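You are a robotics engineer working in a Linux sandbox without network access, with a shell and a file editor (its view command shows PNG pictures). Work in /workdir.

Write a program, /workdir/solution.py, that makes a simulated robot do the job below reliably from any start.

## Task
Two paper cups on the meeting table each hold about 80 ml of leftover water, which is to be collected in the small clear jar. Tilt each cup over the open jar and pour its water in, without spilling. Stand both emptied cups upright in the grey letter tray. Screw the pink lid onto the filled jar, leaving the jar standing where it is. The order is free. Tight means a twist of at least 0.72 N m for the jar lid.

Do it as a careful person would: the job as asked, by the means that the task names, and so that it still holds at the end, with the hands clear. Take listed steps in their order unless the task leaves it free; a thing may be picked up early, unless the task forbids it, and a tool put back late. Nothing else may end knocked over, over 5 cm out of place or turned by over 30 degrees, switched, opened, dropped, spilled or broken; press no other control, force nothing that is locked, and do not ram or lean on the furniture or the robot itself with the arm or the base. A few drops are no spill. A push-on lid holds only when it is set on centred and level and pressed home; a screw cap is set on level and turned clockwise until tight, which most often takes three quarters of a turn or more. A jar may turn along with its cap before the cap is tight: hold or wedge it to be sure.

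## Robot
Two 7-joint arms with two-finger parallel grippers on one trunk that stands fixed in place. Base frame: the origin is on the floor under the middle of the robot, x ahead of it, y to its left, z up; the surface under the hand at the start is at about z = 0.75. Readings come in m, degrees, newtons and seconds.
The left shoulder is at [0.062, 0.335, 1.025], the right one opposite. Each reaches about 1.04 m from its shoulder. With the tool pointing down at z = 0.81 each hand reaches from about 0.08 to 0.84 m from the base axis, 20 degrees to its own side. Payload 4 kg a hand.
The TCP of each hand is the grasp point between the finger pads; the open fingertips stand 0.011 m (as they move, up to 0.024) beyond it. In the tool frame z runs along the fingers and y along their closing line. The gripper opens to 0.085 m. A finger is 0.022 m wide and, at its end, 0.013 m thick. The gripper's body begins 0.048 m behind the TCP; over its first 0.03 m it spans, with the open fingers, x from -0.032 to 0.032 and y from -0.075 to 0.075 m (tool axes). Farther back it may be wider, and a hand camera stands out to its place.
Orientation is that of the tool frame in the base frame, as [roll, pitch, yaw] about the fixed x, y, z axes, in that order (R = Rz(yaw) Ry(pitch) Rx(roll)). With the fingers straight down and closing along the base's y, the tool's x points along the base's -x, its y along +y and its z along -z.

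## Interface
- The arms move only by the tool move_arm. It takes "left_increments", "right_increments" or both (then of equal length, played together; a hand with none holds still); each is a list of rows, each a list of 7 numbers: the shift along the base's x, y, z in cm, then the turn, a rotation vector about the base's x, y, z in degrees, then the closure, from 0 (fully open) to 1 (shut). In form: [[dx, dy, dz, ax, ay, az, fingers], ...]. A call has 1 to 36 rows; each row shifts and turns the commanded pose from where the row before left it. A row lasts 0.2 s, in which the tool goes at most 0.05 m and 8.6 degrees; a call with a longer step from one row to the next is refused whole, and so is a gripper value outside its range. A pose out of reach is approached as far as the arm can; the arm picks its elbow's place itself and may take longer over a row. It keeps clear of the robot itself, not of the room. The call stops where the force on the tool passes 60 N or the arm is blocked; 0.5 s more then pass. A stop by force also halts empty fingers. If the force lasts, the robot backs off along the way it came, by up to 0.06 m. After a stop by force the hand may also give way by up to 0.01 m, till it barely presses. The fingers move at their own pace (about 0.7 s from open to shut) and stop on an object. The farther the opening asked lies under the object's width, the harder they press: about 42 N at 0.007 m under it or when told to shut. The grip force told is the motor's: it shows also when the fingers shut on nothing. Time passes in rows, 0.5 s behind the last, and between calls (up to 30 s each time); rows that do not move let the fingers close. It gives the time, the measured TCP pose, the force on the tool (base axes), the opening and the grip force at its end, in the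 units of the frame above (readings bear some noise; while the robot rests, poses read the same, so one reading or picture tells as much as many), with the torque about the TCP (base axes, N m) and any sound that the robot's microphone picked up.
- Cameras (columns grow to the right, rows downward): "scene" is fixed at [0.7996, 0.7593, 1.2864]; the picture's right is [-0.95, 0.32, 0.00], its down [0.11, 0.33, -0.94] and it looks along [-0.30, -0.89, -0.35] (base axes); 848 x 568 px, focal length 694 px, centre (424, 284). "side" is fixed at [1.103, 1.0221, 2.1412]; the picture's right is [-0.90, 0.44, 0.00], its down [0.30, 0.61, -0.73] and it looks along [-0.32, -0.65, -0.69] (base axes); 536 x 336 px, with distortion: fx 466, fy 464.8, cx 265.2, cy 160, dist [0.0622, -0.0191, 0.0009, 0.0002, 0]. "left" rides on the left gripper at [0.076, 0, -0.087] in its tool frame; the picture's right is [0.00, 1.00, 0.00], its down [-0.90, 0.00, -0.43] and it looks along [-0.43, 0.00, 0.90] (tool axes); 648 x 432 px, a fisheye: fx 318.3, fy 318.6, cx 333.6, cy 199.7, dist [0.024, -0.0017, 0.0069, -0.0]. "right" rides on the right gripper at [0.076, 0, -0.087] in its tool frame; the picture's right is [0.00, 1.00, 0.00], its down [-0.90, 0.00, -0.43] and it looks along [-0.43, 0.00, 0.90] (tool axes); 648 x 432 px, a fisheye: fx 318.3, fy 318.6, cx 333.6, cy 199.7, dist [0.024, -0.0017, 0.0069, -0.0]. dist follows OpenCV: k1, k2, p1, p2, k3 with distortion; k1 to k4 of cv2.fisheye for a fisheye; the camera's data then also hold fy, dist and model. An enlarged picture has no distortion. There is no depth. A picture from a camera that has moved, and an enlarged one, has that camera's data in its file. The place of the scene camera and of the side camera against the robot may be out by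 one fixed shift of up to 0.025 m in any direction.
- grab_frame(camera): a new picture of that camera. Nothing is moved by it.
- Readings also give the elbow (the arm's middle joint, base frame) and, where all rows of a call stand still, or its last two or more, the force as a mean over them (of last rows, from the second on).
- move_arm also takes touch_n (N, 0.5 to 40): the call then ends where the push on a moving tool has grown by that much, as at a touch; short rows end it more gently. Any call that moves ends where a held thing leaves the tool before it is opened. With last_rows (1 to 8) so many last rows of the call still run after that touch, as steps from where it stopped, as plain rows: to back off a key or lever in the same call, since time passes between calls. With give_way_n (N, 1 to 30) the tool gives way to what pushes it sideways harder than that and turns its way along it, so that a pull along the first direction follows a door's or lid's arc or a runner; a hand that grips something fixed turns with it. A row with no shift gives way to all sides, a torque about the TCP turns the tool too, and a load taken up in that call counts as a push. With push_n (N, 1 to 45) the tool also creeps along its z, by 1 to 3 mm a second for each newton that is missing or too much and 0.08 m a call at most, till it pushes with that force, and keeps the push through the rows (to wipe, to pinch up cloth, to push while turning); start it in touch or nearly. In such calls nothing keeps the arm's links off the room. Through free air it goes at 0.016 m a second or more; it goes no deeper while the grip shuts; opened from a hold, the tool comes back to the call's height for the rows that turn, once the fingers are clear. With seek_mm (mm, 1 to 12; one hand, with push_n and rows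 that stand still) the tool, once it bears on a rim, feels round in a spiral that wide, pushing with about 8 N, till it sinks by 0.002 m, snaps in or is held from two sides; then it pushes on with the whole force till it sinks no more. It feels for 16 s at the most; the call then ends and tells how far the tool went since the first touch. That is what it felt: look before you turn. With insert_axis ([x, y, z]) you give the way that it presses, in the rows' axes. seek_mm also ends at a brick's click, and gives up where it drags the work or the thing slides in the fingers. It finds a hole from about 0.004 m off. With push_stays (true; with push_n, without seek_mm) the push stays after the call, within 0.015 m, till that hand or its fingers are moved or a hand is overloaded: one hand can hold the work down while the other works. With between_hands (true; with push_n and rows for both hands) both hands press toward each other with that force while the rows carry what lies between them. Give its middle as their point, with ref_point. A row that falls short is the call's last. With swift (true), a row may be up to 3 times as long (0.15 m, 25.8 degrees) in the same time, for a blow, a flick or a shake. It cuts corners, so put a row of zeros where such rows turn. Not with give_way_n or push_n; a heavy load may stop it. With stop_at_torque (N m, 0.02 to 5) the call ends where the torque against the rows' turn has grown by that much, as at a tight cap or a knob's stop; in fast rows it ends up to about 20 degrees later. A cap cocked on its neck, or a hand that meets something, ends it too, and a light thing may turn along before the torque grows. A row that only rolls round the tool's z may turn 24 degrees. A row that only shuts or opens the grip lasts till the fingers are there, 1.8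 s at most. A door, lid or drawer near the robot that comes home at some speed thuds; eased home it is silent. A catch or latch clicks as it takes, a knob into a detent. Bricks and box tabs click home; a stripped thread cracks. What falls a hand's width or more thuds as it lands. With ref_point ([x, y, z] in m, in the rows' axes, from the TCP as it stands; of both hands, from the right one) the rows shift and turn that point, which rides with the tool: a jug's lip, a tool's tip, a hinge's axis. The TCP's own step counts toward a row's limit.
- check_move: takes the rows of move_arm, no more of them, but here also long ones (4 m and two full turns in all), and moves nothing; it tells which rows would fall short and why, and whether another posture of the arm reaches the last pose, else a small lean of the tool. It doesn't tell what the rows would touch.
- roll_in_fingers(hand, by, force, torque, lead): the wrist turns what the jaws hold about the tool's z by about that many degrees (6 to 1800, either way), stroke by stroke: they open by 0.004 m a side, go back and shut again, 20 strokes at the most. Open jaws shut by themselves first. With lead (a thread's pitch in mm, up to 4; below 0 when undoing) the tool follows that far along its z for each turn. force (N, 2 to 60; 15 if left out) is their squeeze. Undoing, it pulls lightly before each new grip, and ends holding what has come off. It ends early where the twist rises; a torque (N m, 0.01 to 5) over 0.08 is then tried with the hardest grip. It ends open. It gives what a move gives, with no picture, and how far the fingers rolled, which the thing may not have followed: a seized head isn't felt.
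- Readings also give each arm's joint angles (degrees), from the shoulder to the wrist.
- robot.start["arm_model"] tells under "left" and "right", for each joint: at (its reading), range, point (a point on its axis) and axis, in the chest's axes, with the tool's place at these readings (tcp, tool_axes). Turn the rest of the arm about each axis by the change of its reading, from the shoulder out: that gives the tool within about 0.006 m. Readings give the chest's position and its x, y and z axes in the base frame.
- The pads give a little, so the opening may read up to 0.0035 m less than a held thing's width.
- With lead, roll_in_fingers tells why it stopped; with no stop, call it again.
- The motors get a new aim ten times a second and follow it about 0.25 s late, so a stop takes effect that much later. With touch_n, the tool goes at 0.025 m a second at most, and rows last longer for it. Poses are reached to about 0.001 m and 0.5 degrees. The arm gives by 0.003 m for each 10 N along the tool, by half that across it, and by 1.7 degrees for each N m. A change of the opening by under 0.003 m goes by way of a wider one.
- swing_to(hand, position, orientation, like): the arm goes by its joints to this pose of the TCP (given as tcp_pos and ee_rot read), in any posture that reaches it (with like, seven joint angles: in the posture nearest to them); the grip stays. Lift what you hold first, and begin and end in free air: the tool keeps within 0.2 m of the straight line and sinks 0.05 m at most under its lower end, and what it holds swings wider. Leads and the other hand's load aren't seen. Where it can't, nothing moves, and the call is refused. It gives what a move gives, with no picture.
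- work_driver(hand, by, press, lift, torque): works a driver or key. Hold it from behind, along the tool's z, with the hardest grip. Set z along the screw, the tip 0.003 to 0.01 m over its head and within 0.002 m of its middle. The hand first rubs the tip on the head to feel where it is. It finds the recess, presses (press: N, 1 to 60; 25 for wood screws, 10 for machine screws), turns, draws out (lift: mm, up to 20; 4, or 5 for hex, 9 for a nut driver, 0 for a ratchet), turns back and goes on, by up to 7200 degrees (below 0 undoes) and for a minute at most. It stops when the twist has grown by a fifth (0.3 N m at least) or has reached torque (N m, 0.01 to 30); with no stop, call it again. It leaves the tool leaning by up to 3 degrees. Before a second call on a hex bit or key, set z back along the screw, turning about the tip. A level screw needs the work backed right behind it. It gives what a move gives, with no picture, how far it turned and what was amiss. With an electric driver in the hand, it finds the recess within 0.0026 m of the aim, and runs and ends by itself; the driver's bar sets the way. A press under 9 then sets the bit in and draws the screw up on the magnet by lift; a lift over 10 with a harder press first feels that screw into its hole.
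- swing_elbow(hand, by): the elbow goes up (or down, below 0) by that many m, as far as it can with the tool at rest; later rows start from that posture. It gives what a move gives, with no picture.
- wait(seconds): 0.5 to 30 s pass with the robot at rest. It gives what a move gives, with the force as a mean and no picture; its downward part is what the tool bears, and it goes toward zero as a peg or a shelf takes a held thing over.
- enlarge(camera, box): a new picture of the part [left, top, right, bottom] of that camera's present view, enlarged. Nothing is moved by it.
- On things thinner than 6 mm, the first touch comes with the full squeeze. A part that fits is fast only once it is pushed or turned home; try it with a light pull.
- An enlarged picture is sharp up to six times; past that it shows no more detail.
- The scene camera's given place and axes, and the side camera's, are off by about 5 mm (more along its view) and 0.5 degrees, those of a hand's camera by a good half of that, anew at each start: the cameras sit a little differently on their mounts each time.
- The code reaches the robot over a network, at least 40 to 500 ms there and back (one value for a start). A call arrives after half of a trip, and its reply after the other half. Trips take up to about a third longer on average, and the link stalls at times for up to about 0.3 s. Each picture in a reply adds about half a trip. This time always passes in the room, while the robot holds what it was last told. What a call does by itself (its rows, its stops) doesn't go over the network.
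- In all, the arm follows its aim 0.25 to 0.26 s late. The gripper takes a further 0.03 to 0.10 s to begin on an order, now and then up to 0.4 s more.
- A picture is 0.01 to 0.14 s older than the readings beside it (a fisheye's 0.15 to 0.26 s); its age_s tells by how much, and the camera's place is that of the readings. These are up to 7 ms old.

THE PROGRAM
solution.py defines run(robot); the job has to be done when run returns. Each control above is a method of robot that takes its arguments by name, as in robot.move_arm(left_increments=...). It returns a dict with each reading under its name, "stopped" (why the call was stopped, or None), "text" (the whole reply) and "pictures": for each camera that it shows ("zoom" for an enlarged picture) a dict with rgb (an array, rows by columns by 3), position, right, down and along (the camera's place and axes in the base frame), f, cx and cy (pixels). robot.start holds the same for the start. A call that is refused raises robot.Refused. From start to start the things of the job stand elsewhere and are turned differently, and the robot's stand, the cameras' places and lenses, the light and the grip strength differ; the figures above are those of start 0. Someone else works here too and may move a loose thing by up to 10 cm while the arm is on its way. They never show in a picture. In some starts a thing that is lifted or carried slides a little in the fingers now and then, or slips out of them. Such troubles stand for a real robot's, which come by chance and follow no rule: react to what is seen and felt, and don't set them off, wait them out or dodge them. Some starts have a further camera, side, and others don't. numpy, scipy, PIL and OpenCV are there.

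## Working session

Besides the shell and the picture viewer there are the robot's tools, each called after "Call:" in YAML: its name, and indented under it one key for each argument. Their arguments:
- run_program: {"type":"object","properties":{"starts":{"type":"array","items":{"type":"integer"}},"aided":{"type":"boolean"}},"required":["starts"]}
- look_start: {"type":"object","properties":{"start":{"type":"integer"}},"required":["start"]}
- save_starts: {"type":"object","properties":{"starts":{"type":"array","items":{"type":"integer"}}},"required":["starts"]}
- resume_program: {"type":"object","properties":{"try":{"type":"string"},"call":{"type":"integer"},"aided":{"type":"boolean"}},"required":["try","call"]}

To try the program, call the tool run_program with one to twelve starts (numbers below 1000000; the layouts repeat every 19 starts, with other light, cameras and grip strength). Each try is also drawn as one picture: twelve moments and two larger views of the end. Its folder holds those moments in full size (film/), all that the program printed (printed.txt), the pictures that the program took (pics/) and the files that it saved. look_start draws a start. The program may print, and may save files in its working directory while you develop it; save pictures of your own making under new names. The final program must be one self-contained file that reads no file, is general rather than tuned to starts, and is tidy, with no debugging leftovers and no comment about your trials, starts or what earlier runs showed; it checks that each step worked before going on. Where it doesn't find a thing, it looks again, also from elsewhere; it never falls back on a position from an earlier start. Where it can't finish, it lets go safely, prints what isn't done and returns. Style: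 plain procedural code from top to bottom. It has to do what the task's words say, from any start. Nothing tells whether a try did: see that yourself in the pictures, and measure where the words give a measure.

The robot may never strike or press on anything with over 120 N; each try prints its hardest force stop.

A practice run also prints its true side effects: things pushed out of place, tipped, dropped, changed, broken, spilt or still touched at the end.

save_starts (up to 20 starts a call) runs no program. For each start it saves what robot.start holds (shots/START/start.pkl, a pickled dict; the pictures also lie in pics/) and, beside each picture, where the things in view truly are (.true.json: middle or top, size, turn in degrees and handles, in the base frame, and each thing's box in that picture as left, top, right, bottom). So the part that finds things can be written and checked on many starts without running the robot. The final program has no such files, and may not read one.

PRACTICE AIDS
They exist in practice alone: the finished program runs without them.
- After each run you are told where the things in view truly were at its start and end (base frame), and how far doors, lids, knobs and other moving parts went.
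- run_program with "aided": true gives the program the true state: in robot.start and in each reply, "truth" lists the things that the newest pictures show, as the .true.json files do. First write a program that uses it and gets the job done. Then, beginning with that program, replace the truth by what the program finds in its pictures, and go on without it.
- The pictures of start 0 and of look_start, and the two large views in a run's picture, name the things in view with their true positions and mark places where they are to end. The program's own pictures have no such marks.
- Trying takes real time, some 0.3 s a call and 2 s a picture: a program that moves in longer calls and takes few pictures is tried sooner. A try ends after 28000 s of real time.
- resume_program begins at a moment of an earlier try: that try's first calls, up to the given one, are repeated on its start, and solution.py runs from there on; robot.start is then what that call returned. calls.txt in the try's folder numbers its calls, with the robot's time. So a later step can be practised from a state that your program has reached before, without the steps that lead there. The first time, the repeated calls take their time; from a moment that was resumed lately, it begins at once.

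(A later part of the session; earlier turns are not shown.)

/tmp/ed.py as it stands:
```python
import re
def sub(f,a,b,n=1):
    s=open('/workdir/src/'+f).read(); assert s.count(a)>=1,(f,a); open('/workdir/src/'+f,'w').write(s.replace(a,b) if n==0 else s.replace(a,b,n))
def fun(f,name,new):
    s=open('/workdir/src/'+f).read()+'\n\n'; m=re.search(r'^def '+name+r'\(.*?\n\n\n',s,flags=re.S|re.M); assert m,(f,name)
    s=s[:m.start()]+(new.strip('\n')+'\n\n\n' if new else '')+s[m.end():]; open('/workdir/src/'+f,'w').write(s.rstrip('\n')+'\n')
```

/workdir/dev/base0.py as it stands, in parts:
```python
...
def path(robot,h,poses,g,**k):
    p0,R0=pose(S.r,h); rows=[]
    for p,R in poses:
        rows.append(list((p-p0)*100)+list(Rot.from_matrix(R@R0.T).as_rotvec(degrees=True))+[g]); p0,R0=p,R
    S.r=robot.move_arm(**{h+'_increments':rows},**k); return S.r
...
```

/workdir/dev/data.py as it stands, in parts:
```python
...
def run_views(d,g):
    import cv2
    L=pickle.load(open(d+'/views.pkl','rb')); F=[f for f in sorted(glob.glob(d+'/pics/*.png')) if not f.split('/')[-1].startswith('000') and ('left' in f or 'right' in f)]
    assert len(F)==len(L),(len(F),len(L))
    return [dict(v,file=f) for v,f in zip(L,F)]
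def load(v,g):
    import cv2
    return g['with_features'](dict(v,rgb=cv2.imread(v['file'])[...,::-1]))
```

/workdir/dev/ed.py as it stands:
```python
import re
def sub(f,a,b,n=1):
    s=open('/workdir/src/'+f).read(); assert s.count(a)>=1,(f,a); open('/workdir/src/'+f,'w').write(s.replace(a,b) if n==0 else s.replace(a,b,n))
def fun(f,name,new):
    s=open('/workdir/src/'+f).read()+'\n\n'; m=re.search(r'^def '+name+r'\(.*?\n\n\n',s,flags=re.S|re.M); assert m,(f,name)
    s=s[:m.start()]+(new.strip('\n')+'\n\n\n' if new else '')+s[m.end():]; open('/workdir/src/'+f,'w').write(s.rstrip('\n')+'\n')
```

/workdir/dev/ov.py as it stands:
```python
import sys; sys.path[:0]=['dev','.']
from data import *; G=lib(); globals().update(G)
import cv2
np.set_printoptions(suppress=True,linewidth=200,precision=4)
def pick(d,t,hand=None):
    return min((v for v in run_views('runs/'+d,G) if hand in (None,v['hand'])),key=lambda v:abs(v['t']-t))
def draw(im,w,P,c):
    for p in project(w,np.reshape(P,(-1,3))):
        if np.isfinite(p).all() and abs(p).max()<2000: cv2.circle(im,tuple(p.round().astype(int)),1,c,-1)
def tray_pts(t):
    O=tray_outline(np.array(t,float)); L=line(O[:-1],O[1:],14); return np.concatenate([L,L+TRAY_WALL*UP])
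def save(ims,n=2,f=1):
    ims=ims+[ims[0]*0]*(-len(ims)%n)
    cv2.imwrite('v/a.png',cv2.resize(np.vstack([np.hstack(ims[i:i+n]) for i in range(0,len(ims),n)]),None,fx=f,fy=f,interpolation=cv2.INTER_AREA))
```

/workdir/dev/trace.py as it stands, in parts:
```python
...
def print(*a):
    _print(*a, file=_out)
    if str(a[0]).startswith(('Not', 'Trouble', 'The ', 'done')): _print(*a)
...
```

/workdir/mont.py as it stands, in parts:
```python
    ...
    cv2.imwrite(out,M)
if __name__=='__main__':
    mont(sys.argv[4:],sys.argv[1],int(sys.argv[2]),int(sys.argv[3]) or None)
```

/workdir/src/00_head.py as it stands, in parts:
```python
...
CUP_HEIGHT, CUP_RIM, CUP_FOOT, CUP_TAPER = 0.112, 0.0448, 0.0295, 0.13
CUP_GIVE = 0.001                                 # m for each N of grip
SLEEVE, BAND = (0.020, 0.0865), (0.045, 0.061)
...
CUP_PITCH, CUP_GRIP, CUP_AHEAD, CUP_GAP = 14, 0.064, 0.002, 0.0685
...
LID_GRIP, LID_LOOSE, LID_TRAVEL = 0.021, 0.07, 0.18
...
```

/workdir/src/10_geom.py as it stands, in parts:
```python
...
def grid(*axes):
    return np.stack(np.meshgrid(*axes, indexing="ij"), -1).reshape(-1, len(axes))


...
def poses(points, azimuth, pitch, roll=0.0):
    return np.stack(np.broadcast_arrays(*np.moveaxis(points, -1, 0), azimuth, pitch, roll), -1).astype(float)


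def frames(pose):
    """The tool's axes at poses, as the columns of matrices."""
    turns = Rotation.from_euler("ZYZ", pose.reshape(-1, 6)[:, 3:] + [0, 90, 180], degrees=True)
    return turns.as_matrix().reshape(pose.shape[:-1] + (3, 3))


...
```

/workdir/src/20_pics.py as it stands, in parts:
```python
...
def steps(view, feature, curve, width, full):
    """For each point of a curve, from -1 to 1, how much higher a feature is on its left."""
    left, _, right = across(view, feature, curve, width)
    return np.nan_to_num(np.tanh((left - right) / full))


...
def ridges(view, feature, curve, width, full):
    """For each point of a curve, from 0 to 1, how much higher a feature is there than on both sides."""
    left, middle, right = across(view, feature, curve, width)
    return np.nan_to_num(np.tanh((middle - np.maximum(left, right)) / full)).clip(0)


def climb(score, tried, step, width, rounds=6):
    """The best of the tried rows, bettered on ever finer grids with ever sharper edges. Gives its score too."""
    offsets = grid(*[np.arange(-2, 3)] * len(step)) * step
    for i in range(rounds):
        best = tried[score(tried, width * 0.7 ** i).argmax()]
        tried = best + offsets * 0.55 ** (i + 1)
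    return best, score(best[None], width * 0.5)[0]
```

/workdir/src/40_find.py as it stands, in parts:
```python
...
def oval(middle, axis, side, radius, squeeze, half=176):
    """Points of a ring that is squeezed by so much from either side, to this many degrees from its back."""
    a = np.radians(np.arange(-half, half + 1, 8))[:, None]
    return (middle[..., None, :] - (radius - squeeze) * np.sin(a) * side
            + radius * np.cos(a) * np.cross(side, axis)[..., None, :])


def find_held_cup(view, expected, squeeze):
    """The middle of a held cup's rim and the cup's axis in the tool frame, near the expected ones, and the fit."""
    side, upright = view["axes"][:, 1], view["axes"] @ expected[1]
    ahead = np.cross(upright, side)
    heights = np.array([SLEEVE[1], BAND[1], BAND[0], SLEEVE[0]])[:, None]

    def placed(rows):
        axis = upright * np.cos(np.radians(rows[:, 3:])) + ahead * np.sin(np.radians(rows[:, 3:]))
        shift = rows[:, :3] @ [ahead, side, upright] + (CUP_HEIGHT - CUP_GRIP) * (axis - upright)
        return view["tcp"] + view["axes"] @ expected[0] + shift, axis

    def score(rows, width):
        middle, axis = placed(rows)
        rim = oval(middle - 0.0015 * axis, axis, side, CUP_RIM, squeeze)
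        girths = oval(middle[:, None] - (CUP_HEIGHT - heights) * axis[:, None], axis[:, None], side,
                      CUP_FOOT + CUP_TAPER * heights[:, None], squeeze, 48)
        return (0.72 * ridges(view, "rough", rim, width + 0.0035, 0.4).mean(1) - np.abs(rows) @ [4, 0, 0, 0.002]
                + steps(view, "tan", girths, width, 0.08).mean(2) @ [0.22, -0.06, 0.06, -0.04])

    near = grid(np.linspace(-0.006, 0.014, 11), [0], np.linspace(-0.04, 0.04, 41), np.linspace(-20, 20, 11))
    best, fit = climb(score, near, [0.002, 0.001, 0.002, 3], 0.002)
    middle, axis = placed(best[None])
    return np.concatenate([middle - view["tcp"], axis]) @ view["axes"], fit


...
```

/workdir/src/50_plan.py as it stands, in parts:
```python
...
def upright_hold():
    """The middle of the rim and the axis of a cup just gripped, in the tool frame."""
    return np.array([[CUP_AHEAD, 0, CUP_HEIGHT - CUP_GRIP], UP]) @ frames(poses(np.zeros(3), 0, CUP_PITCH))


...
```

```bash
cd /workdir && grep -v '^turned\|^search' runs/018_start117/trace.txt | cut -c1-170 | head -120
```

```text
68.7 survey done
found [('jar', array([ 0.381, -0.263])), ('cup', array([ 0.589, -0.445])), ('cup', array([0.539, 0.296])), ('tray', array([  0.988,  -0.048, 257.115])), ('lid', array([ 0
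tray True [  0.9744  -0.0451 257.894 ]
87.1 plan left [  0.59  -0.44   0.81 -67.97  14.     0.  ] effort 0.5 best 0.5
87.1 as_planned False [('cup', array([ 0.5778, -0.4366]))]
91.1 plan left [  0.58  -0.43   0.81 -68.24  14.     0.  ] effort 0.4 best 0.4
91.1 as_planned True [('cup', array([ 0.5781, -0.4362]))]
103.7 hold left [ 0.4 -0.1 -1.4] lean 13.4 fit 0.71 grip 0.0699 4.3
103.7 hold left [ 0.4  0.  -1.4] lean 13.3 fit 0.72 grip 0.0699 4.3
111.5 plan left [  0.41  -0.27   0.91 -85.91  13.32 112.48] effort 0.3 best 0.3
114.8 as_planned True [('jar', array([ 0.383 , -0.2643]))]
122.0 hold left [ 0.1 -0.2 -0.8] lean 13.3 fit 0.56 grip 0.0699 4.4
125.5 hold left [-0.1 -0.2 -0.8] lean 13.1 fit 0.57 grip 0.0699 4.4
weight 0.61
147.7 hold left [ 0.4 -0.4 -1.3] lean 13.4 fit 0.55 grip 0.0699 3.6
167.3 plan left [  0.92  -0.05   0.97 -22.62  13.44   0.  ] effort 2.7 best 2.7
167.3 as_planned True []
177.7 hold left [29.6  0.  28.3] lean 0.8 fit 0.59 grip 0.0633 3.2
177.7 hold left [29.6  0.2 28.4] lean 0.8 fit 0.59 grip 0.0633 3.2
196.1 plan left [  0.92  -0.03   0.97 -22.62  15.83   0.  ] effort 4.3 best 4.3
196.1 as_planned True []
200.5 hold left [23.9 -0.3 34.8] lean 6.0 fit 0.45 grip 0.0633 2.7
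200.5 hold left [23.6 -0.4 34.9] lean 5.8 fit 0.44 grip 0.0633 2.7
221.2 plan left [  0.89  -0.04   0.97 -22.62  20.85   0.  ] effort 4.2 best 4.2
221.2 as_planned True []
225.9 hold left [29.7  0.  28.3] lean 0.7 fit 0.6 grip 0.0633 2.9
225.9 hold left [29.7  0.6 28.3] lean 0.7 fit 0.6 grip 0.0633 2.9
247.2 plan left [  0.92  -0.03   0.97 -22.62  15.71   0.  ] effort 4.3 best 4.3
247.2 as_planned True []
251.7 hold left [28.  -1.9 28.8] lean 0.3 fit 0.36 grip 0.0633 2.3
257.3 hold left [23.7 -0.1 34.7] lean 5.9 fit 0.44 grip 0.0633 3.0
257.3 hold left [24.   0.  34.5] lean 5.7 fit 0.44 grip 0.0633 3.0
276.0 plan left [  0.9   -0.     0.97 -10.62  20.7    0.  ] effort 4.2 best 4.2
276.0 as_planned True []
280.3 hold left [29.9  0.1 27.9] lean 0.4 fit 0.6 grip 0.0633 3.2
280.3 hold left [29.9  0.2 27.9] lean 0.4 fit 0.6 grip 0.0633 3.2
swing refused it found no way there; nothing moved [ 0.99 -0.06  0.97] [  23.   74.    0.   32.  142.    1. -142.]
297.8 plan left [  0.92  -0.03   0.97 -22.62  15.42   0.  ] effort 4.4 best 4.4
297.8 as_planned True []
302.6 hold left [23.7 -0.4 34.8] lean 5.9 fit 0.45 grip 0.0633 2.6
302.6 hold left [23.7 -0.3 34.8] lean 5.9 fit 0.44 grip 0.0633 2.6
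321.1 plan left [  0.9   -0.     0.97 -10.62  20.88   0.  ] effort 4.2 best 4.2
321.1 as_planned True []
326.4 hold left [29.9  0.4 28.1] lean 0.5 fit 0.59 grip 0.0633 3.4
326.4 hold left [29.9  0.2 28. ] lean 0.4 fit 0.6 grip 0.0633 3.4
swing refused it found no way there; nothing moved [ 0.99 -0.06  0.97] [  23.   74.    0.   32.  142.    1. -142.]
344.2 plan left [  0.92  -0.03   0.97 -22.62  15.42   0.  ] effort 4.4 best 4.4
344.2 as_planned True []
348.5 hold left [23.8 -0.2 34.7] lean 5.7 fit 0.44 grip 0.0633 2.9
Trouble: no free place was found for the cup
348.5 hold left [23.8 -0.1 34.7] lean 5.7 fit 0.45 grip 0.0633 2.9
360.4 plan left [  0.6   -0.31   0.97 -58.56  20.73   0.  ] effort 7.0 best 7.0
360.4 as_planned True []
364.3 hold left [0. 0. 0.] lean 14.0 fit 0.16 grip 0.063 2.4
364.3 hold left [0. 0. 0.] lean 14.0 fit 0.18 grip 0.063 2.4
370.0 plan left [  0.6   -0.31   0.97 -58.56  14.     0.  ] effort 6.1 best 6.1
370.0 as_planned True []
373.9 hold left [0. 0. 0.] lean 14.0 fit 0.17 grip 0.063 2.7
379.5 hold left [0. 0. 0.] lean 14.0 fit 0.16 grip 0.063 2.6
391.8 as_planned True [('cup', array([ 0.6436, -0.3825]))]
412.3 plan right [ 0.64 -0.38  0.81 43.33 14.    0.  ] effort 1.0 best 1.0
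412.3 as_planned True [('cup', array([ 0.6416, -0.3806]))]
423.5 hold right [ 3.   0.1 -2. ] lean 12.6 fit 0.68 grip 0.071 3.7
423.5 hold right [ 2.9  0.1 -1.8] lean 12.8 fit 0.68 grip 0.071 3.7
443.6 plan right [ 0.94 -0.07  0.97  5.62 20.76  0.  ] effort 2.5 best 2.5
443.6 as_planned True []
447.9 hold right [ 3.2 -0.  -2.1] lean 12.6 fit 0.71 grip 0.071 3.5
453.5 hold right [ 3.3  0.1 -2.2] lean 12.6 fit 0.7 grip 0.071 3.2
457.0 STOP right stopped in row 10 (right hand): the force on the tool changed by as much as was asked; the [ 1.015 -0.062  0.822  5.787 20.591  0.   ] [-0.6, -0.4, 0.5]
464.3 as_planned True [('cup', array([ 1.0089, -0.0624])), ('cup', array([ 1.0089, -0.0624]))]
488.2 plan right [ 0.54  0.29  0.81 34.93 14.    0.  ] effort 0.3 best 0.3
488.2 as_planned True [('cup', array([0.5333, 0.296 ]))]
499.5 hold right [ 3.   0.1 -2.7] lean 12.5 fit 0.68 grip 0.07 4.4
499.5 hold right [ 3.   0.  -2.8] lean 12.5 fit 0.67 grip 0.07 4.4
515.5 plan right [   0.41   -0.26    0.91   78.9    12.47 -111.91] effort 1.4 best 1.4
518.7 as_planned True [('jar', array([ 0.383 , -0.2617]))]
525.5 hold right [ 2.1  0.  -1.1] lean 12.4 fit 0.6 grip 0.0705 5.4
528.9 hold right [ 2.3  0.2 -1.2] lean 12.5 fit 0.62 grip 0.0705 5.1
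weight 0.58
551.0 hold right [ 2.5  0.1 -1.9] lean 12.6 fit 0.63 grip 0.0705 4.7
570.3 plan right [ 0.83 -0.03  0.97  5.62 20.57  0.  ] effort 1.1 best 1.1
570.3 as_planned True []
574.5 hold right [ 2.9 -0.1 -1.8] lean 12.7 fit 0.76 grip 0.0698 4.3
580.0 hold right [ 2.7 -0.1 -1.4] lean 12.8 fit 0.71 grip 0.0698 4.5
583.6 STOP right stopped in row 10 (right hand): the force on the tool changed by as much as was asked; the [ 0.908 -0.018  0.822  5.706 20.742  0.   ] [-0.6, 1.0, 0.8]
590.9 as_planned True [('cup', array([ 0.9061, -0.0187])), ('cup', array([ 1.0095, -0.062 ])), ('cup', array([ 0.9061, -0.0187]))]
616.7 plan right [ 0.42 -0.15  0.77 33.18 90.    0.  ] effort 0.3 best 0.3
616.7 as_planned True [('lid', array([ 0.4188, -0.1501]))]
627.8 lid hold [ -0.9  -0.5 -22.3] None
641.4 plan left [  0.38  -0.25   0.8  -97.91   6.     0.  ] effort 0.9 best 0.9
641.4 as_planned True [('jar', array([ 0.3831, -0.2652]))]
stroke 90 162.56186209656542 -137.43813790343458
670.9 lid hold [ -1.3  -0.5 -18.6] None
676.1 STOP right stopped in row 10 (right hand): the force on the tool changed by as much as was asked; the [  0.384  -0.263   0.859 162.3    90.      0.   ] [-0.3, 0.1, 
touch [ 0.3857 -0.2633  0.8408] jar [ 0.3847 -0.2628] 0.53
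seek [ 0.3816 -0.2631  0.8323] [-0.3, -0.3, 9.8] ight joints allow a turn about the tool's z of: [360.0, -100.0]
the right tool went since the first touch: [-0.0039, -0.0002, 0.0]
chest position: [-0.0001, 0.0002, 1.0248]
chest axes: [[1.0, 0.0, 0.0002], [0.0, 1.0, -0.0001], [-0.0002, 0.0001, 1.0]]
settled [ 0.3819 -0.2615  0.8349] 0.87
712.1 STOP right stopped in row 19 (right hand): the torque grew by the amount asked; the commanded pose is [  0.381  -0.265   0.849 -93.1    90.      0.   ] [0.9, 0.5, -
The job is done.
done 761.0
```

```bash
cd /workdir && grep -v '^turned\|^search' runs/018_start121/trace.txt | cut -c1-170 | head -70
```

```text
62.8 survey done
found [('jar', array([ 0.523, -0.164])), ('cup', array([ 0.505, -0.324])), ('cup', array([0.547, 0.25 ])), ('tray', array([  0.823,   0.092, 213.781])), ('lid', array([ 0
tray True [  0.8206   0.0954 213.7601]
82.8 plan left [  0.5   -0.32   0.81 -26.05  14.     0.  ] effort 0.4 best 0.4
82.8 as_planned True [('cup', array([ 0.5068, -0.3252]))]
92.9 hold left [ 1.7  0.1 -2.4] lean 13.1 fit 0.73 grip 0.07 3.9
92.9 hold left [ 1.7  0.1 -2.4] lean 13.2 fit 0.73 grip 0.07 3.9
97.8 plan left [   0.52   -0.19    0.91  -23.26   13.24 -112.43] effort 0.3 best 0.3
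100.8 as_planned True [('jar', array([ 0.5253, -0.1666]))]
107.0 hold left [ 1.2 -0.1 -1.3] lean 13.1 fit 0.71 grip 0.07 4.5
109.9 hold left [ 0.8 -0.  -0.8] lean 12.9 fit 0.63 grip 0.07 4.7
weight 0.92
131.0 hold left [ 1.4 -0.1 -1.6] lean 13.1 fit 0.68 grip 0.07 4.3
156.2 plan left [  0.82   0.07   0.97 -17.53  21.09   0.  ] effort 1.3 best 1.3
156.2 as_planned True []
159.3 hold left [ 1.3 -0.1 -1.6] lean 13.5 fit 0.73 grip 0.07 4.1
164.5 hold left [ 1.5 -0.1 -1.7] lean 13.6 fit 0.72 grip 0.07 4.0
167.7 STOP left stopped in row 11 (left hand): the force on the tool changed by as much as was asked; the  [  0.894   0.047   0.822 -17.628  21.513   0.   ] [0.2, -0.3, 0
174.5 as_planned True [('cup', array([0.8919, 0.0476])), ('cup', array([0.8919, 0.0476]))]
200.4 plan right [ 0.54  0.25  0.81 26.37 14.    0.  ] effort 0.4 best 0.4
200.4 as_planned True [('cup', array([0.5471, 0.2503]))]
209.5 STOP right stopped in row 2 (right hand): the held thing left the tool; the commanded pose is now the [ 0.545  0.25   0.813 26.315 14.     0.   ] [0.4, -1.0, 0.1]
Trouble: the right arm stopped: stopped in row 2 (right hand): the held thing left the tool; the commanded pose is now the measured one
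211.9 hold right [ 2.7 -0.1 -0. ] lean 13.1 fit 0.74 grip 0.0679 5.9
217.3 plan right [ 0.47  0.22  0.97 26.46 13.09  0.  ] effort 0.5 best 0.5
217.3 as_planned True []
220.3 hold right [ 3.1  0.3 -0.8] lean 13.3 fit 0.6 grip 0.0677 4.5
225.5 hold right [ 3.2  0.1 -1. ] lean 13.5 fit 0.69 grip 0.0677 4.9
228.7 STOP right stopped in row 10 (right hand): the force on the tool changed by as much as was asked; the [ 0.541  0.25   0.814 26.322 13.425  0.   ] [-0.6, 0.1, 0.6]
235.7 as_planned True [('cup', array([0.5457, 0.2521])), ('cup', array([0.8919, 0.0476]))]
255.8 plan left [  0.54   0.25   0.81 -63.73  14.     0.  ] effort 1.5 best 1.5
255.8 as_planned True [('cup', array([0.5457, 0.2501]))]
265.6 hold left [ 2.   0.  -1.2] lean 12.4 fit 0.73 grip 0.0706 5.3
265.6 hold left [ 2.  -0.  -1.2] lean 12.5 fit 0.74 grip 0.0706 5.3
274.8 plan left [  0.56  -0.16   0.91 -71.31  12.47 111.91] effort 0.3 best 0.3
277.7 as_planned True [('jar', array([ 0.5248, -0.1666]))]
283.2 hold left [ 2.   0.1 -1.4] lean 12.2 fit 0.65 grip 0.0706 5.4
286.0 hold left [ 1.5 -0.1 -1. ] lean 12.1 fit 0.6 grip 0.0706 5.7
weight 0.84
307.9 hold left [ 2.4 -0.3 -1.9] lean 12.8 fit 0.7 grip 0.0706 4.8
317.3 plan left [  0.75   0.19   0.97 -41.53  20.76   0.  ] effort 0.8 best 0.8
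317.3 as_planned True []
321.3 hold left [ 1.9  0.  -1.1] lean 12.8 fit 0.68 grip 0.0706 5.0
326.4 hold left [ 2.1  0.1 -1.2] lean 13.1 fit 0.66 grip 0.0706 4.8
329.4 STOP left stopped in row 9 (left hand): the force on the tool changed by as much as was asked; the c [  0.802   0.145   0.821 -41.6    20.925   0.   ] [-0.3, 0.0, 0
336.2 as_planned True [('cup', array([0.7995, 0.1473])), ('cup', array([0.8934, 0.0462])), ('cup', array([0.7995, 0.1473]))]
353.6 plan right [ 0.42 -0.15  0.77 33.55 90.    0.  ] effort 0.5 best 0.5
353.6 as_planned True [('lid', array([ 0.4199, -0.1498]))]
363.4 lid hold [ -1.   -0.4 -20.9] None
373.8 plan left [  0.52  -0.16   0.8  -83.33   6.     0.  ] effort 0.9 best 0.9
373.8 as_planned True [('jar', array([ 0.5247, -0.1672]))]
stroke 90 169.84858967188924 -130.15141032811076
399.1 lid hold [ -2.5  -0.6 -23. ] None
403.9 STOP right stopped in row 12 (right hand): the force on the tool changed by as much as was asked; the [  0.522  -0.167   0.864 169.7    90.      0.   ] [-0.2, 0.0, 
touch [ 0.5247 -0.1669  0.8407] jar [ 0.5243 -0.1664] 0.54
seek [ 0.5253 -0.1657  0.8324] [1.1, -0.2, -0.4] 03, 0.0012, -0.0083]
chest position: [-0.0001, -0.0, 1.0248]
chest axes: [[1.0, 0.0, 0.0], [0.0, 1.0, 0.0], [0.0, 0.0, 1.0]]
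stopped in row 1 (right hand): it sank and bears again, or is held from two sides; the commanded pose is now the measured one
settled [ 0.5219 -0.1653  0.8349] 0.94
424.2 STOP right stopped in row 19 (right hand): the torque grew by the amount asked; the commanded pose is [  0.524  -0.167   0.853 -81.899  90.      0.   ] [1.9, 1.1, -
The job is done.
done 465.1
```

```bash
cd /workdir && cat dev/sheet.py && python dev/sheet.py runs/018_start117 165 230 left 0.5; awk '$1>165 && $1<202' runs/018_start117/moves.txt | cut -c1-250
```

```text
import sys; sys.path[:0]=['dev','.']
from ov import *
# sheet.py run t0 t1 [hand] [scale]
d,t0,t1=sys.argv[1],float(sys.argv[2]),float(sys.argv[3]); hand=sys.argv[4] if len(sys.argv)>4 else None
V=[v for v in run_views('runs/'+d,G) if t0<=v['t']<=t1 and hand in (None,'-',v['hand'])][:12]
ims=[]
for v in V:
    im=cv2.imread(v['file']); cv2.putText(im,f"{v['t']} {v['hand']} F{v['force']}",(10,420),0,.8,(0,0,255),2); ims.append(im)
n=3 if len(ims)>4 else 2
save(ims,n,float(sys.argv[5]) if len(sys.argv)>5 else .7)
167.3 left 0 rows [0.9848, -0.0773, 0.97] elbow [0.4308, 0.1671, 1.1306] [24.2, 75.6, -0.2, 30.4, -34.1, -3.1, 33.7] F [0.4, -0.6, -0.4] 0.0683 0.6 []
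172.4 left 5 rows [0.986, -0.077, 0.9154] elbow [0.4469, 0.1825, 1.0907] [22.1, 80.9, -9.5, 29.2, -25.8, -7.6, 34.4] F [0.2, 0.2, -1.1] 0.0683 0.3 []
175.3 left 3 rows [0.9859, -0.0768, 0.9138] elbow [0.4475, 0.1779, 1.0881] [22.1, 81.1, -9.6, 29.1, -25.7, -7.6, 34.4] F [-0.6, -1.3, 0.2] 0.066 1.6 []
177.7 left 3 rows [0.9859, -0.0769, 0.9139] elbow [0.4475, 0.1779, 1.0881] [22.1, 81.1, -9.6, 29.1, -25.7, -7.6, 34.4] F [0.2, 0.1, -0.6] 0.0633 3.2 []
192.3 left 5 rows [0.9863, -0.0766, 0.9694] elbow [0.4336, 0.1685, 1.1285] [24.2, 75.9, 0.4, 29.8, -33.8, -2.6, 32.9] F [0.1, -0.7, -0.8] 0.0633 2.8 []
196.1 left 0 rows [0.9875, -0.0578, 0.9695] elbow [0.4346, 0.1779, 1.1373] [22.9, 74.2, 1.3, 31.5, -61.1, 0.5, 59.9] F [0.4, 0.4, -0.3] 0.0633 2.9 []
200.5 left 6 rows [0.9863, -0.0558, 0.8888] elbow [0.4627, 0.2161, 1.0789] [16.5, 82.9, -27.8, 30.9, -34.6, -9.3, 61.4] F [0.1, -0.3, 0.8] 0.0633 2.7 []Traceback (most recent call last):
  File "/workdir/dev/sheet.py", line 5, in <module>
    V=[v for v in run_views('runs/'+d,G) if t0<=v['t']<=t1 and hand in (None,'-',v['hand'])][:12]
                  ~~~~~~~~~^^^^^^^^^^^^^
  File "/workdir/dev/data.py", line 29, in run_views
    L=pickle.load(open(d+'/views.pkl','rb')); F=[f for f in sorted(glob.glob(d+'/pics/*.png')) if not f.split('/')[-1].startswith('000') and ('left' in f or 'right' in f)]
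                  ~~~~^^^^^^^^^^^^^^^^^^^^^
FileNotFoundError: [Errno 2] No such file or directory: 'runs/runs/018_start117/views.pkl'
```

View /workdir/v/a.png

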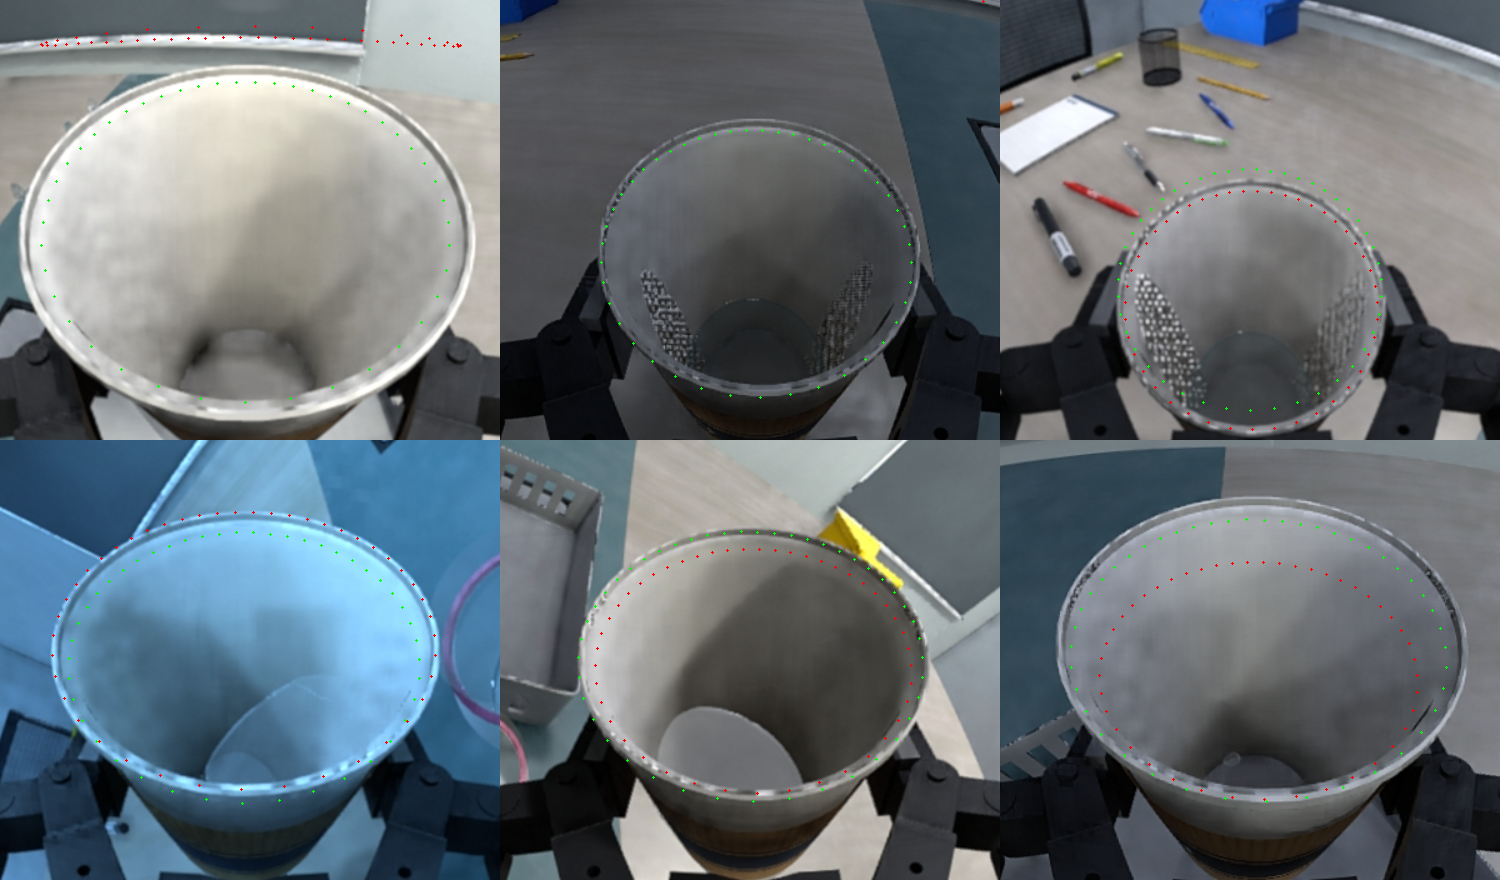

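```bash
cd /workdir && python dev/sheet.py 018_start117 145 230 left 0.7; awk '$1>145 && $1<168' runs/018_start117/moves.txt | cut -c1-250
```

```text
147.7 left 11 rows [0.4574, -0.2617, 0.9699] elbow [0.3104, 0.1434, 1.3074] [37.5, 47.7, -0.2, 100.8, 59.1, -57.7, -27.4] F [0.4, 0.6, -0.6] 0.0699 3.6 []
159.1 left 0 rows [0.6033, -0.255, 0.9688] elbow [0.3385, 0.1438, 1.2837] [34.5, 52.4, 0.7, 87.6, 51.8, -47.4, -31.6] F [-0.1, 0.3, -0.6] 0.0739 0.0 []
160.9 left 0 rows [0.7439, -0.2194, 0.9701] elbow [0.371, 0.1521, 1.2505] [30.7, 57.8, -0.3, 73.3, 43.4, -34.3, -32.0] F [-0.1, 0.1, 0.0] 0.0683 0.7 []
162.8 left 0 rows [0.8727, -0.159, 0.9691] elbow [0.4011, 0.1603, 1.2052] [27.4, 65.0, 0.2, 55.6, 34.4, -20.0, -30.4] F [0.0, -0.5, -0.8] 0.0683 0.6 []
167.3 left 0 rows [0.9848, -0.0773, 0.97] elbow [0.4308, 0.1671, 1.1306] [24.2, 75.6, -0.2, 30.4, -34.1, -3.1, 33.7] F [0.4, -0.6, -0.4] 0.0683 0.6 []
```

View /workdir/v/a.png

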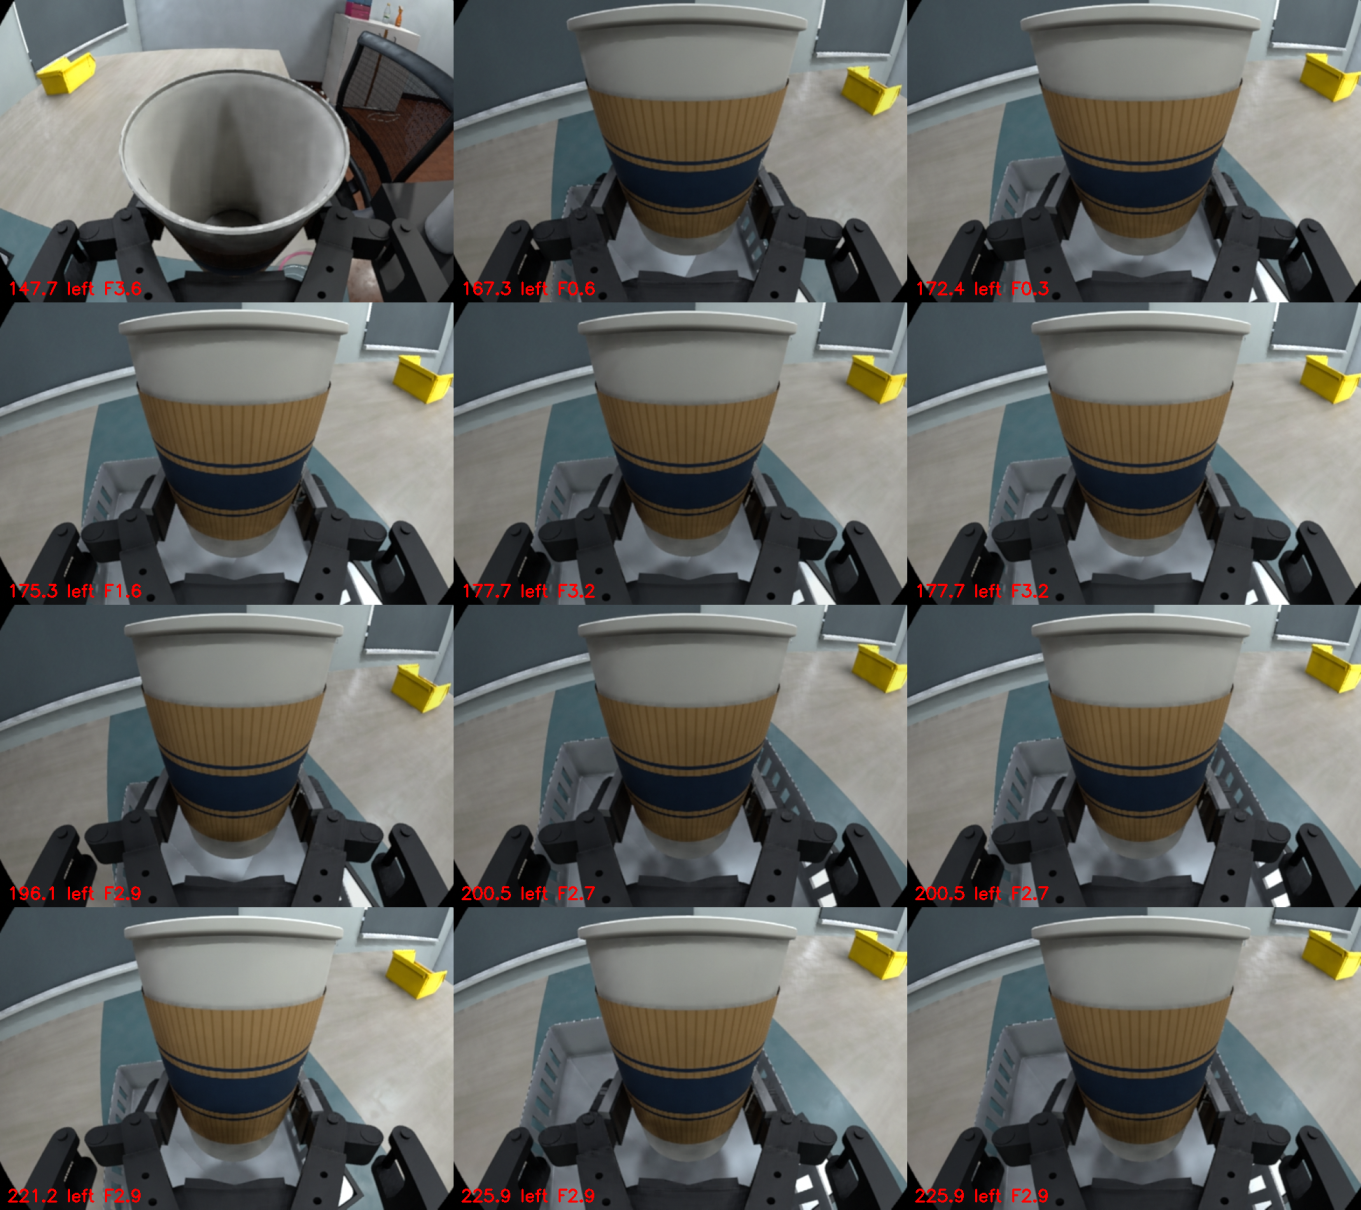

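```bash
cd /workdir && python dev/sheet.py 018_start117 358 395 - 0.7; awk '$1>346 && $1<394' runs/018_start117/moves.txt | cut -c1-330 | sed 's/elbow \[[^]]*\] \[[^]]*\]//'; cat dev/ov.py dev/data.py
```

```text
348.5 left 6 rows [0.9878, -0.0575, 0.8893]  F [-0.6, 0.2, -0.8] 0.0633 2.9 []
354.1 left 6 rows [0.9869, -0.0576, 0.97]  F [-0.3, 0.2, -0.4] 0.0633 2.9 []
357.6 left 0 rows [0.8868, -0.1849, 0.9705]  F [-0.3, 0.8, -0.2] 0.0633 3.2 []
359.1 left 0 rows [0.7669, -0.2918, 0.9714]  F [0.1, 0.1, 0.0] 0.0633 2.6 []
360.4 left 0 rows [0.6352, -0.3729, 0.9705]  F [-0.1, 0.0, 0.1] 0.063 1.8 []
364.3 left 6 rows [0.636, -0.3707, 0.8813]  F [0.1, 0.2, 0.4] 0.063 2.4 []
368.2 left 6 rows [0.6372, -0.3706, 0.9691]  F [1.0, 0.3, 0.6] 0.063 2.4 []
370.0 left 0 rows [0.6381, -0.3747, 0.9698]  F [-0.8, 0.3, -0.1] 0.063 2.2 []
373.9 left 5 rows [0.6375, -0.3744, 0.9107]  F [0.1, -0.1, 0.3] 0.063 2.7 []
379.5 left 20 rows [0.6382, -0.3754, 0.8225]  F [0.3, 0.2, -0.1] 0.063 2.6 []
384.2 left 16 rows [0.6374, -0.3747, 0.8027]  F [1.2, 0.1, -0.6] 0.063 2.6 []
385.8 left 3 rows [0.6375, -0.3747, 0.803]  F [1.5, 0.5, 0.0] 0.0853 0.0 []
389.2 left 13 rows [0.5978, -0.3114, 0.8385]  F [-0.2, -0.3, 0.0] 0.0853 0.0 []
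391.8 left 9 rows [0.5979, -0.3108, 0.9699]  F [-0.1, -0.3, -0.4] 0.0853 0.2 []
import sys; sys.path[:0]=['dev','.']
from data import *; G=lib(); globals().update(G)
import cv2
np.set_printoptions(suppress=True,linewidth=200,precision=4)
def pick(d,t,hand=None):
    return min((v for v in run_views('runs/'+d,G) if hand in (None,v['hand'])),key=lambda v:abs(v['t']-t))
def draw(im,w,P,c):
    for p in project(w,np.reshape(P,(-1,3))):
        if np.isfinite(p).all() and abs(p).max()<2000: cv2.circle(im,tuple(p.round().astype(int)),1,c,-1)
def tray_pts(t):
    O=tray_outline(np.array(t,float)); L=line(O[:-1],O[1:],14); return np.concatenate([L,L+TRAY_WALL*UP])
def save(ims,n=2,f=1):
    ims=ims+[ims[0]*0]*(-len(ims)%n)
    cv2.imwrite('v/a.png',cv2.resize(np.vstack([np.hstack(ims[i:i+n]) for i in range(0,len(ims),n)]),None,fx=f,fy=f,interpolation=cv2.INTER_AREA))
import pickle, glob, json, numpy as np
def lib(*upto):
    import os
    src=''.join(open(f).read() for f in sorted(glob.glob('/workdir/src/*.py')))
    g={}; exec(compile(src,'lib','exec'),g); return g
def truth(n):
    T={}
    for f in glob.glob(f'/workdir/shots/{n%19}/pics/*.true.json'):
        for o in json.load(open(f))['things']:
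            if 'top' in o: T['tray']=np.array([*o['top'][:2],o['yaw']])
            elif 'cup' in o['name']: T.setdefault('cups',set()).add(tuple(o['centre'][:2]))
            elif o['name']=='jar lid': T['lid']=np.array(o['centre'][:2])
            elif o['name']=='plastic jar': T['jar']=np.array(o['centre'][:2])
    T['cups']=np.array(sorted(T['cups']))
    if 'lid' not in T: T['lid']=np.array({5:(.67,-.1),6:(.62,-.1),14:(.62,-.05)}[n%19])
    return T
def survey(n):
    return pickle.load(open(glob.glob(f'/workdir/runs/0[01][09]_start{n}/log.pkl')[0],'rb'))
def views(n,g,start=True):
    from base0 import pose
    M=pickle.load(open('/workdir/dev/mount.pkl','rb')); V=[]
    for t,r in survey(n):
        for h in ('left','right'):
            if h in r['pictures'] and (start or t!='start'):
                p,R=pose(r,h); V.append(dict(g['with_features'](r['pictures'][h]),position=p+R@M[n,h],hand=h,raw=r['pictures'][h]['position'],R=R))
    return V
def run_views(d,g):
    import cv2
    L=pickle.load(open(d+'/views.pkl','rb')); F=[f for f in sorted(glob.glob(d+'/pics/*.png')) if not f.split('/')[-1].startswith('000') and ('left' in f or 'right' in f)]
    assert len(F)==len(L),(len(F),len(L))
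    return [dict(v,file=f) for v,f in zip(L,F)]
def load(v,g):
    import cv2
    return g['with_features'](dict(v,rgb=cv2.imread(v['file'])[...,::-1]))
```

View /workdir/v/a.png

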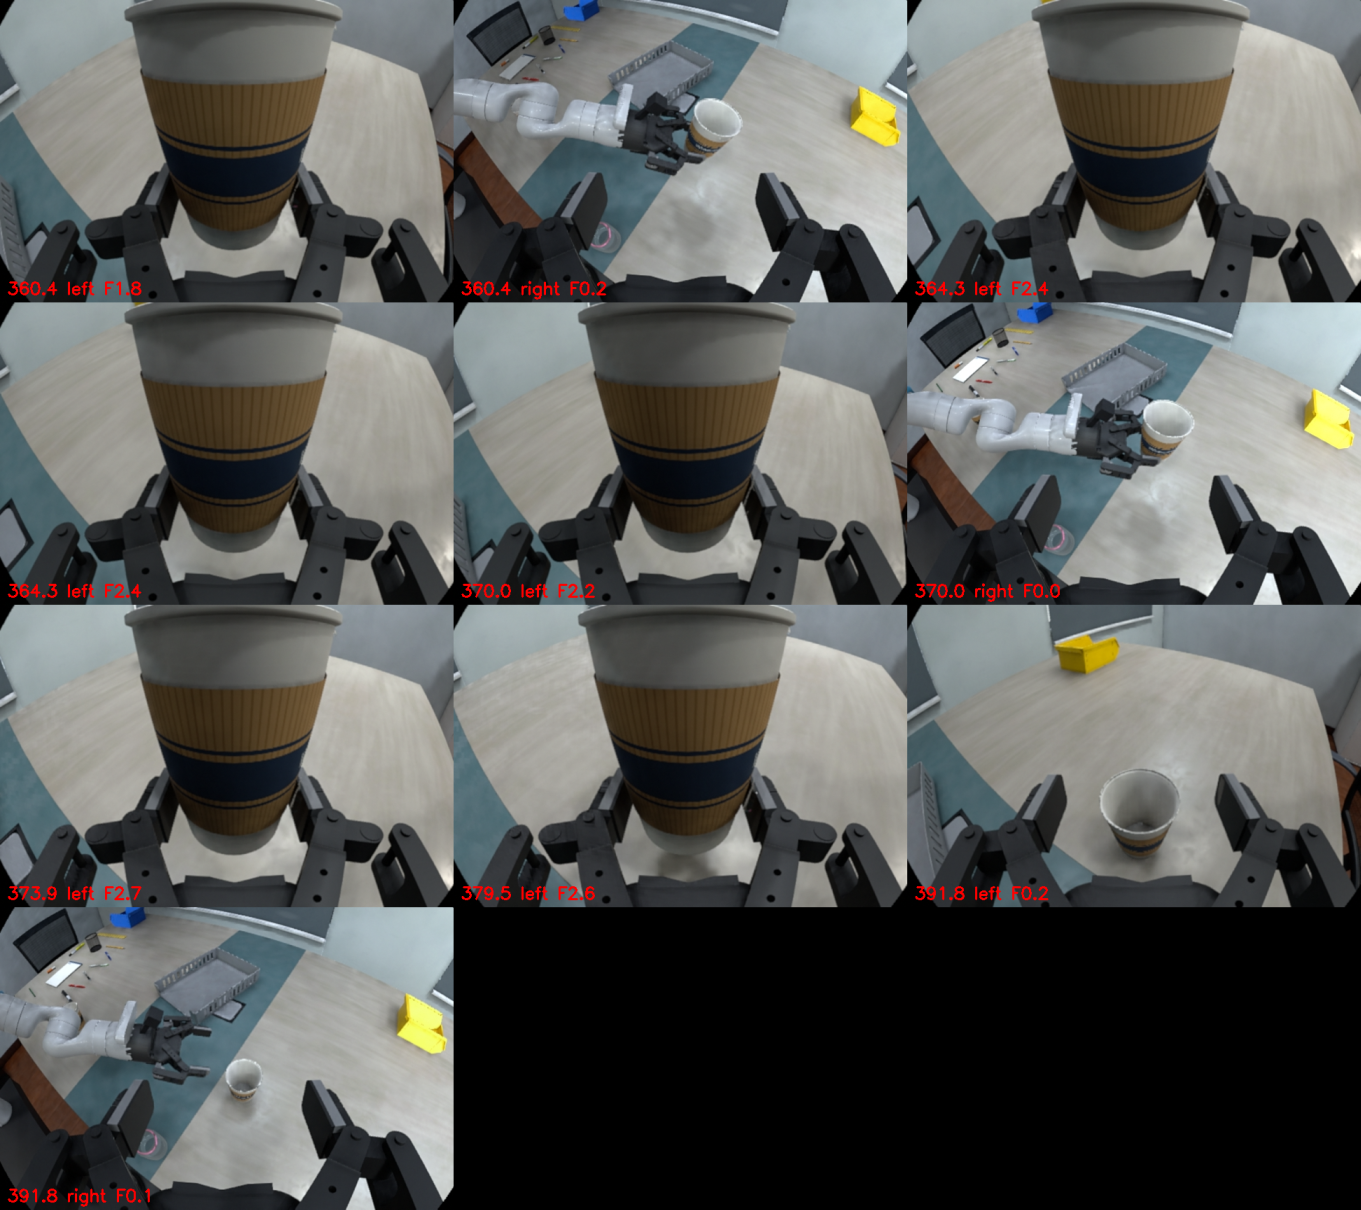

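```bash
cd /workdir && cp -r src src_v3 && cat > dev/t20.py <<'E'
import sys; sys.path[:0]=['dev','.']
from ov import *
import glob,time
# all pictures with a held cup: old fit against new fit
OLD={}; exec(''.join(open(f).read() for f in sorted(glob.glob('src_v3/*.py'))),OLD)
F0=frames(poses(np.zeros(3),0,CUP_PITCH))
def show(r): return np.r_[((r[0]-upright_hold()[0])@F0.T*1e3).round(1),round(np.degrees(np.arctan2(-r[1,2],r[1,0])),1)]
def held(d):
    last=None
    for v in run_views(d,G):
        if 0.055<v['gap']<0.08 and v['gap']!=LID_LOOSE and (v['t'],v['hand'])!=last:
            last=v['t'],v['hand']; yield v
def overlay(v,w,r,c,im):
    m,a=r@v['axes'].T; m=m+v['tcp']; s=v['axes'][:,1]; q=CUP_GIVE*min(v['force'],6)
    draw(im,w,oval(m-.0015*a,a,s,CUP_RIM,q),c)
    for h in (*SLEEVE,*BAND): draw(im,w,oval(m-(CUP_HEIGHT-h)*a,a,s,CUP_FOOT+CUP_TAPER*h,q,88),c)
if __name__=='__main__':
  ims=[]
  for d in sys.argv[1:]:
    D=[];fits=[]
    for v in held(d):
        w=load(v,G); q=CUP_GIVE*min(v['force'],6)
        o,fo=OLD['find_held_cup'](w,upright_hold(),q); t=time.time(); n,fn=find_held_cup(w,upright_hold(),q); t=time.time()-t
        D.append(show(n)-show(o)); fits.append(fn)
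        if np.abs(D[-1]).max()>2.5 or fn<.35:
            print(d[5:],v['t'],v['force'],'old',show(o),round(fo,2),'new',show(n),round(fn,2))
            im=cv2.imread(v['file']); overlay(v,w,o,(0,0,255),im); overlay(v,w,n,(0,255,0),im); cv2.putText(im,f"{d[-3:]} {v['t']}",(10,420),0,.8,(0,0,255),2); ims.append(im)
    print(d,len(D),'median diff',np.median(D,0),'fit %.2f..%.2f'%(min(fits),max(fits)),'%.2f s'%t)
  if ims: save([ims[i] for i in sorted(set(np.linspace(0,len(ims)-1,9).astype(int)))],3,.8)
E
python - <<'E'
import sys; sys.path[:0]=['dev']
from ed import *
fun('src/40_find.py','find_held_cup','''def find_held_cup(view, expected, squeeze):
    """The middle of a held cup's rim and the cup's axis in the tool frame, near the expected ones, and the fit."""
    side, upright = view["axes"][:, 1], view["axes"] @ expected[1]
    ahead, pinch = np.cross(upright, side), view["tcp"] + view["axes"] @ expected[0] - (CUP_HEIGHT - CUP_GRIP) * upright
    heights = np.array([SLEEVE[1], BAND[1], BAND[0], SLEEVE[0]])[:, None]

    def placed(rows):
        axis = upright * np.cos(np.radians(rows[:, 3:])) + ahead * np.sin(np.radians(rows[:, 3:]))
        return pinch + rows[:, :2] @ [ahead, side] + (CUP_HEIGHT - CUP_GRIP + rows[:, 2:3]) * axis, axis

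    def score(rows, width):
        middle, axis = placed(rows)
        rim = oval(middle - 0.0015 * axis, axis, side, CUP_RIM, squeeze)
        girths = oval(middle[:, None] - (CUP_HEIGHT - heights) * axis[:, None], axis[:, None], side,
                      CUP_FOOT + CUP_TAPER * heights[:, None], squeeze, 64)
        return (0.6 * ridges(view, "rough", rim, width + 0.0035, 0.4).mean(1) - np.abs(rows) @ [3, 0, 0, 0.001]
                + steps(view, "tan", girths, width, 0.08).mean(2) @ [0.26, -0.12, 0.12, -0.1])

    near = grid(np.linspace(-0.006, 0.018, 9), [0], np.linspace(-0.04, 0.05, 46), np.linspace(-20, 28, 13))
    best, fit = climb(score, near, [0.003, 0.001, 0.002, 3], 0.002)
    middle, axis = placed(best[None])
    return np.concatenate([middle - view["tcp"], axis]) @ view["axes"], fit
''')
E
python dev/t20.py runs/018_start117 runs/018_start113 runs/018_start112 | cut -c1-170
```

```text
018_start117 360.4 1.8 old [ 29.   -0.7 -11.    0.8] 0.14 new [ 29.   -0.7 -11.    0.8] 0.14
018_start117 364.3 2.4 old [27.6  0.  -8.3  3.2] 0.16 new [27.6  0.  -8.3  3.2] 0.16
018_start117 370.0 2.2 old [27.7  0.1 -8.3  3.2] 0.15 new [27.7  0.1 -8.3  3.2] 0.15
018_start117 373.9 2.7 old [26.7  0.2 -7.   4.2] 0.17 new [26.7  0.2 -7.   4.2] 0.17
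018_start117 379.5 2.6 old [27.2  0.2 -7.4  3.8] 0.16 new [27.2  0.2 -7.4  3.8] 0.16
runs/018_start117 41 median diff [0. 0. 0. 0.] fit 0.14..0.76 0.37 s
runs/018_start113 19 median diff [0. 0. 0. 0.] fit 0.53..0.84 0.31 s
runs/018_start112 16 median diff [0. 0. 0. 0.] fit 0.63..0.77 0.20 sTraceback (most recent call last):
  File "<stdin>", line 3, in <module>
  File "/workdir/dev/ed.py", line 5, in fun
    s=open('/workdir/src/'+f).read()+'\n\n'; m=re.search(r'^def '+name+r'\(.*?\n\n\n',s,flags=re.S|re.M); assert m,(f,name)
      ~~~~^^^^^^^^^^^^^^^^^^^
FileNotFoundError: [Errno 2] No such file or directory: '/workdir/src/src/40_find.py'
```

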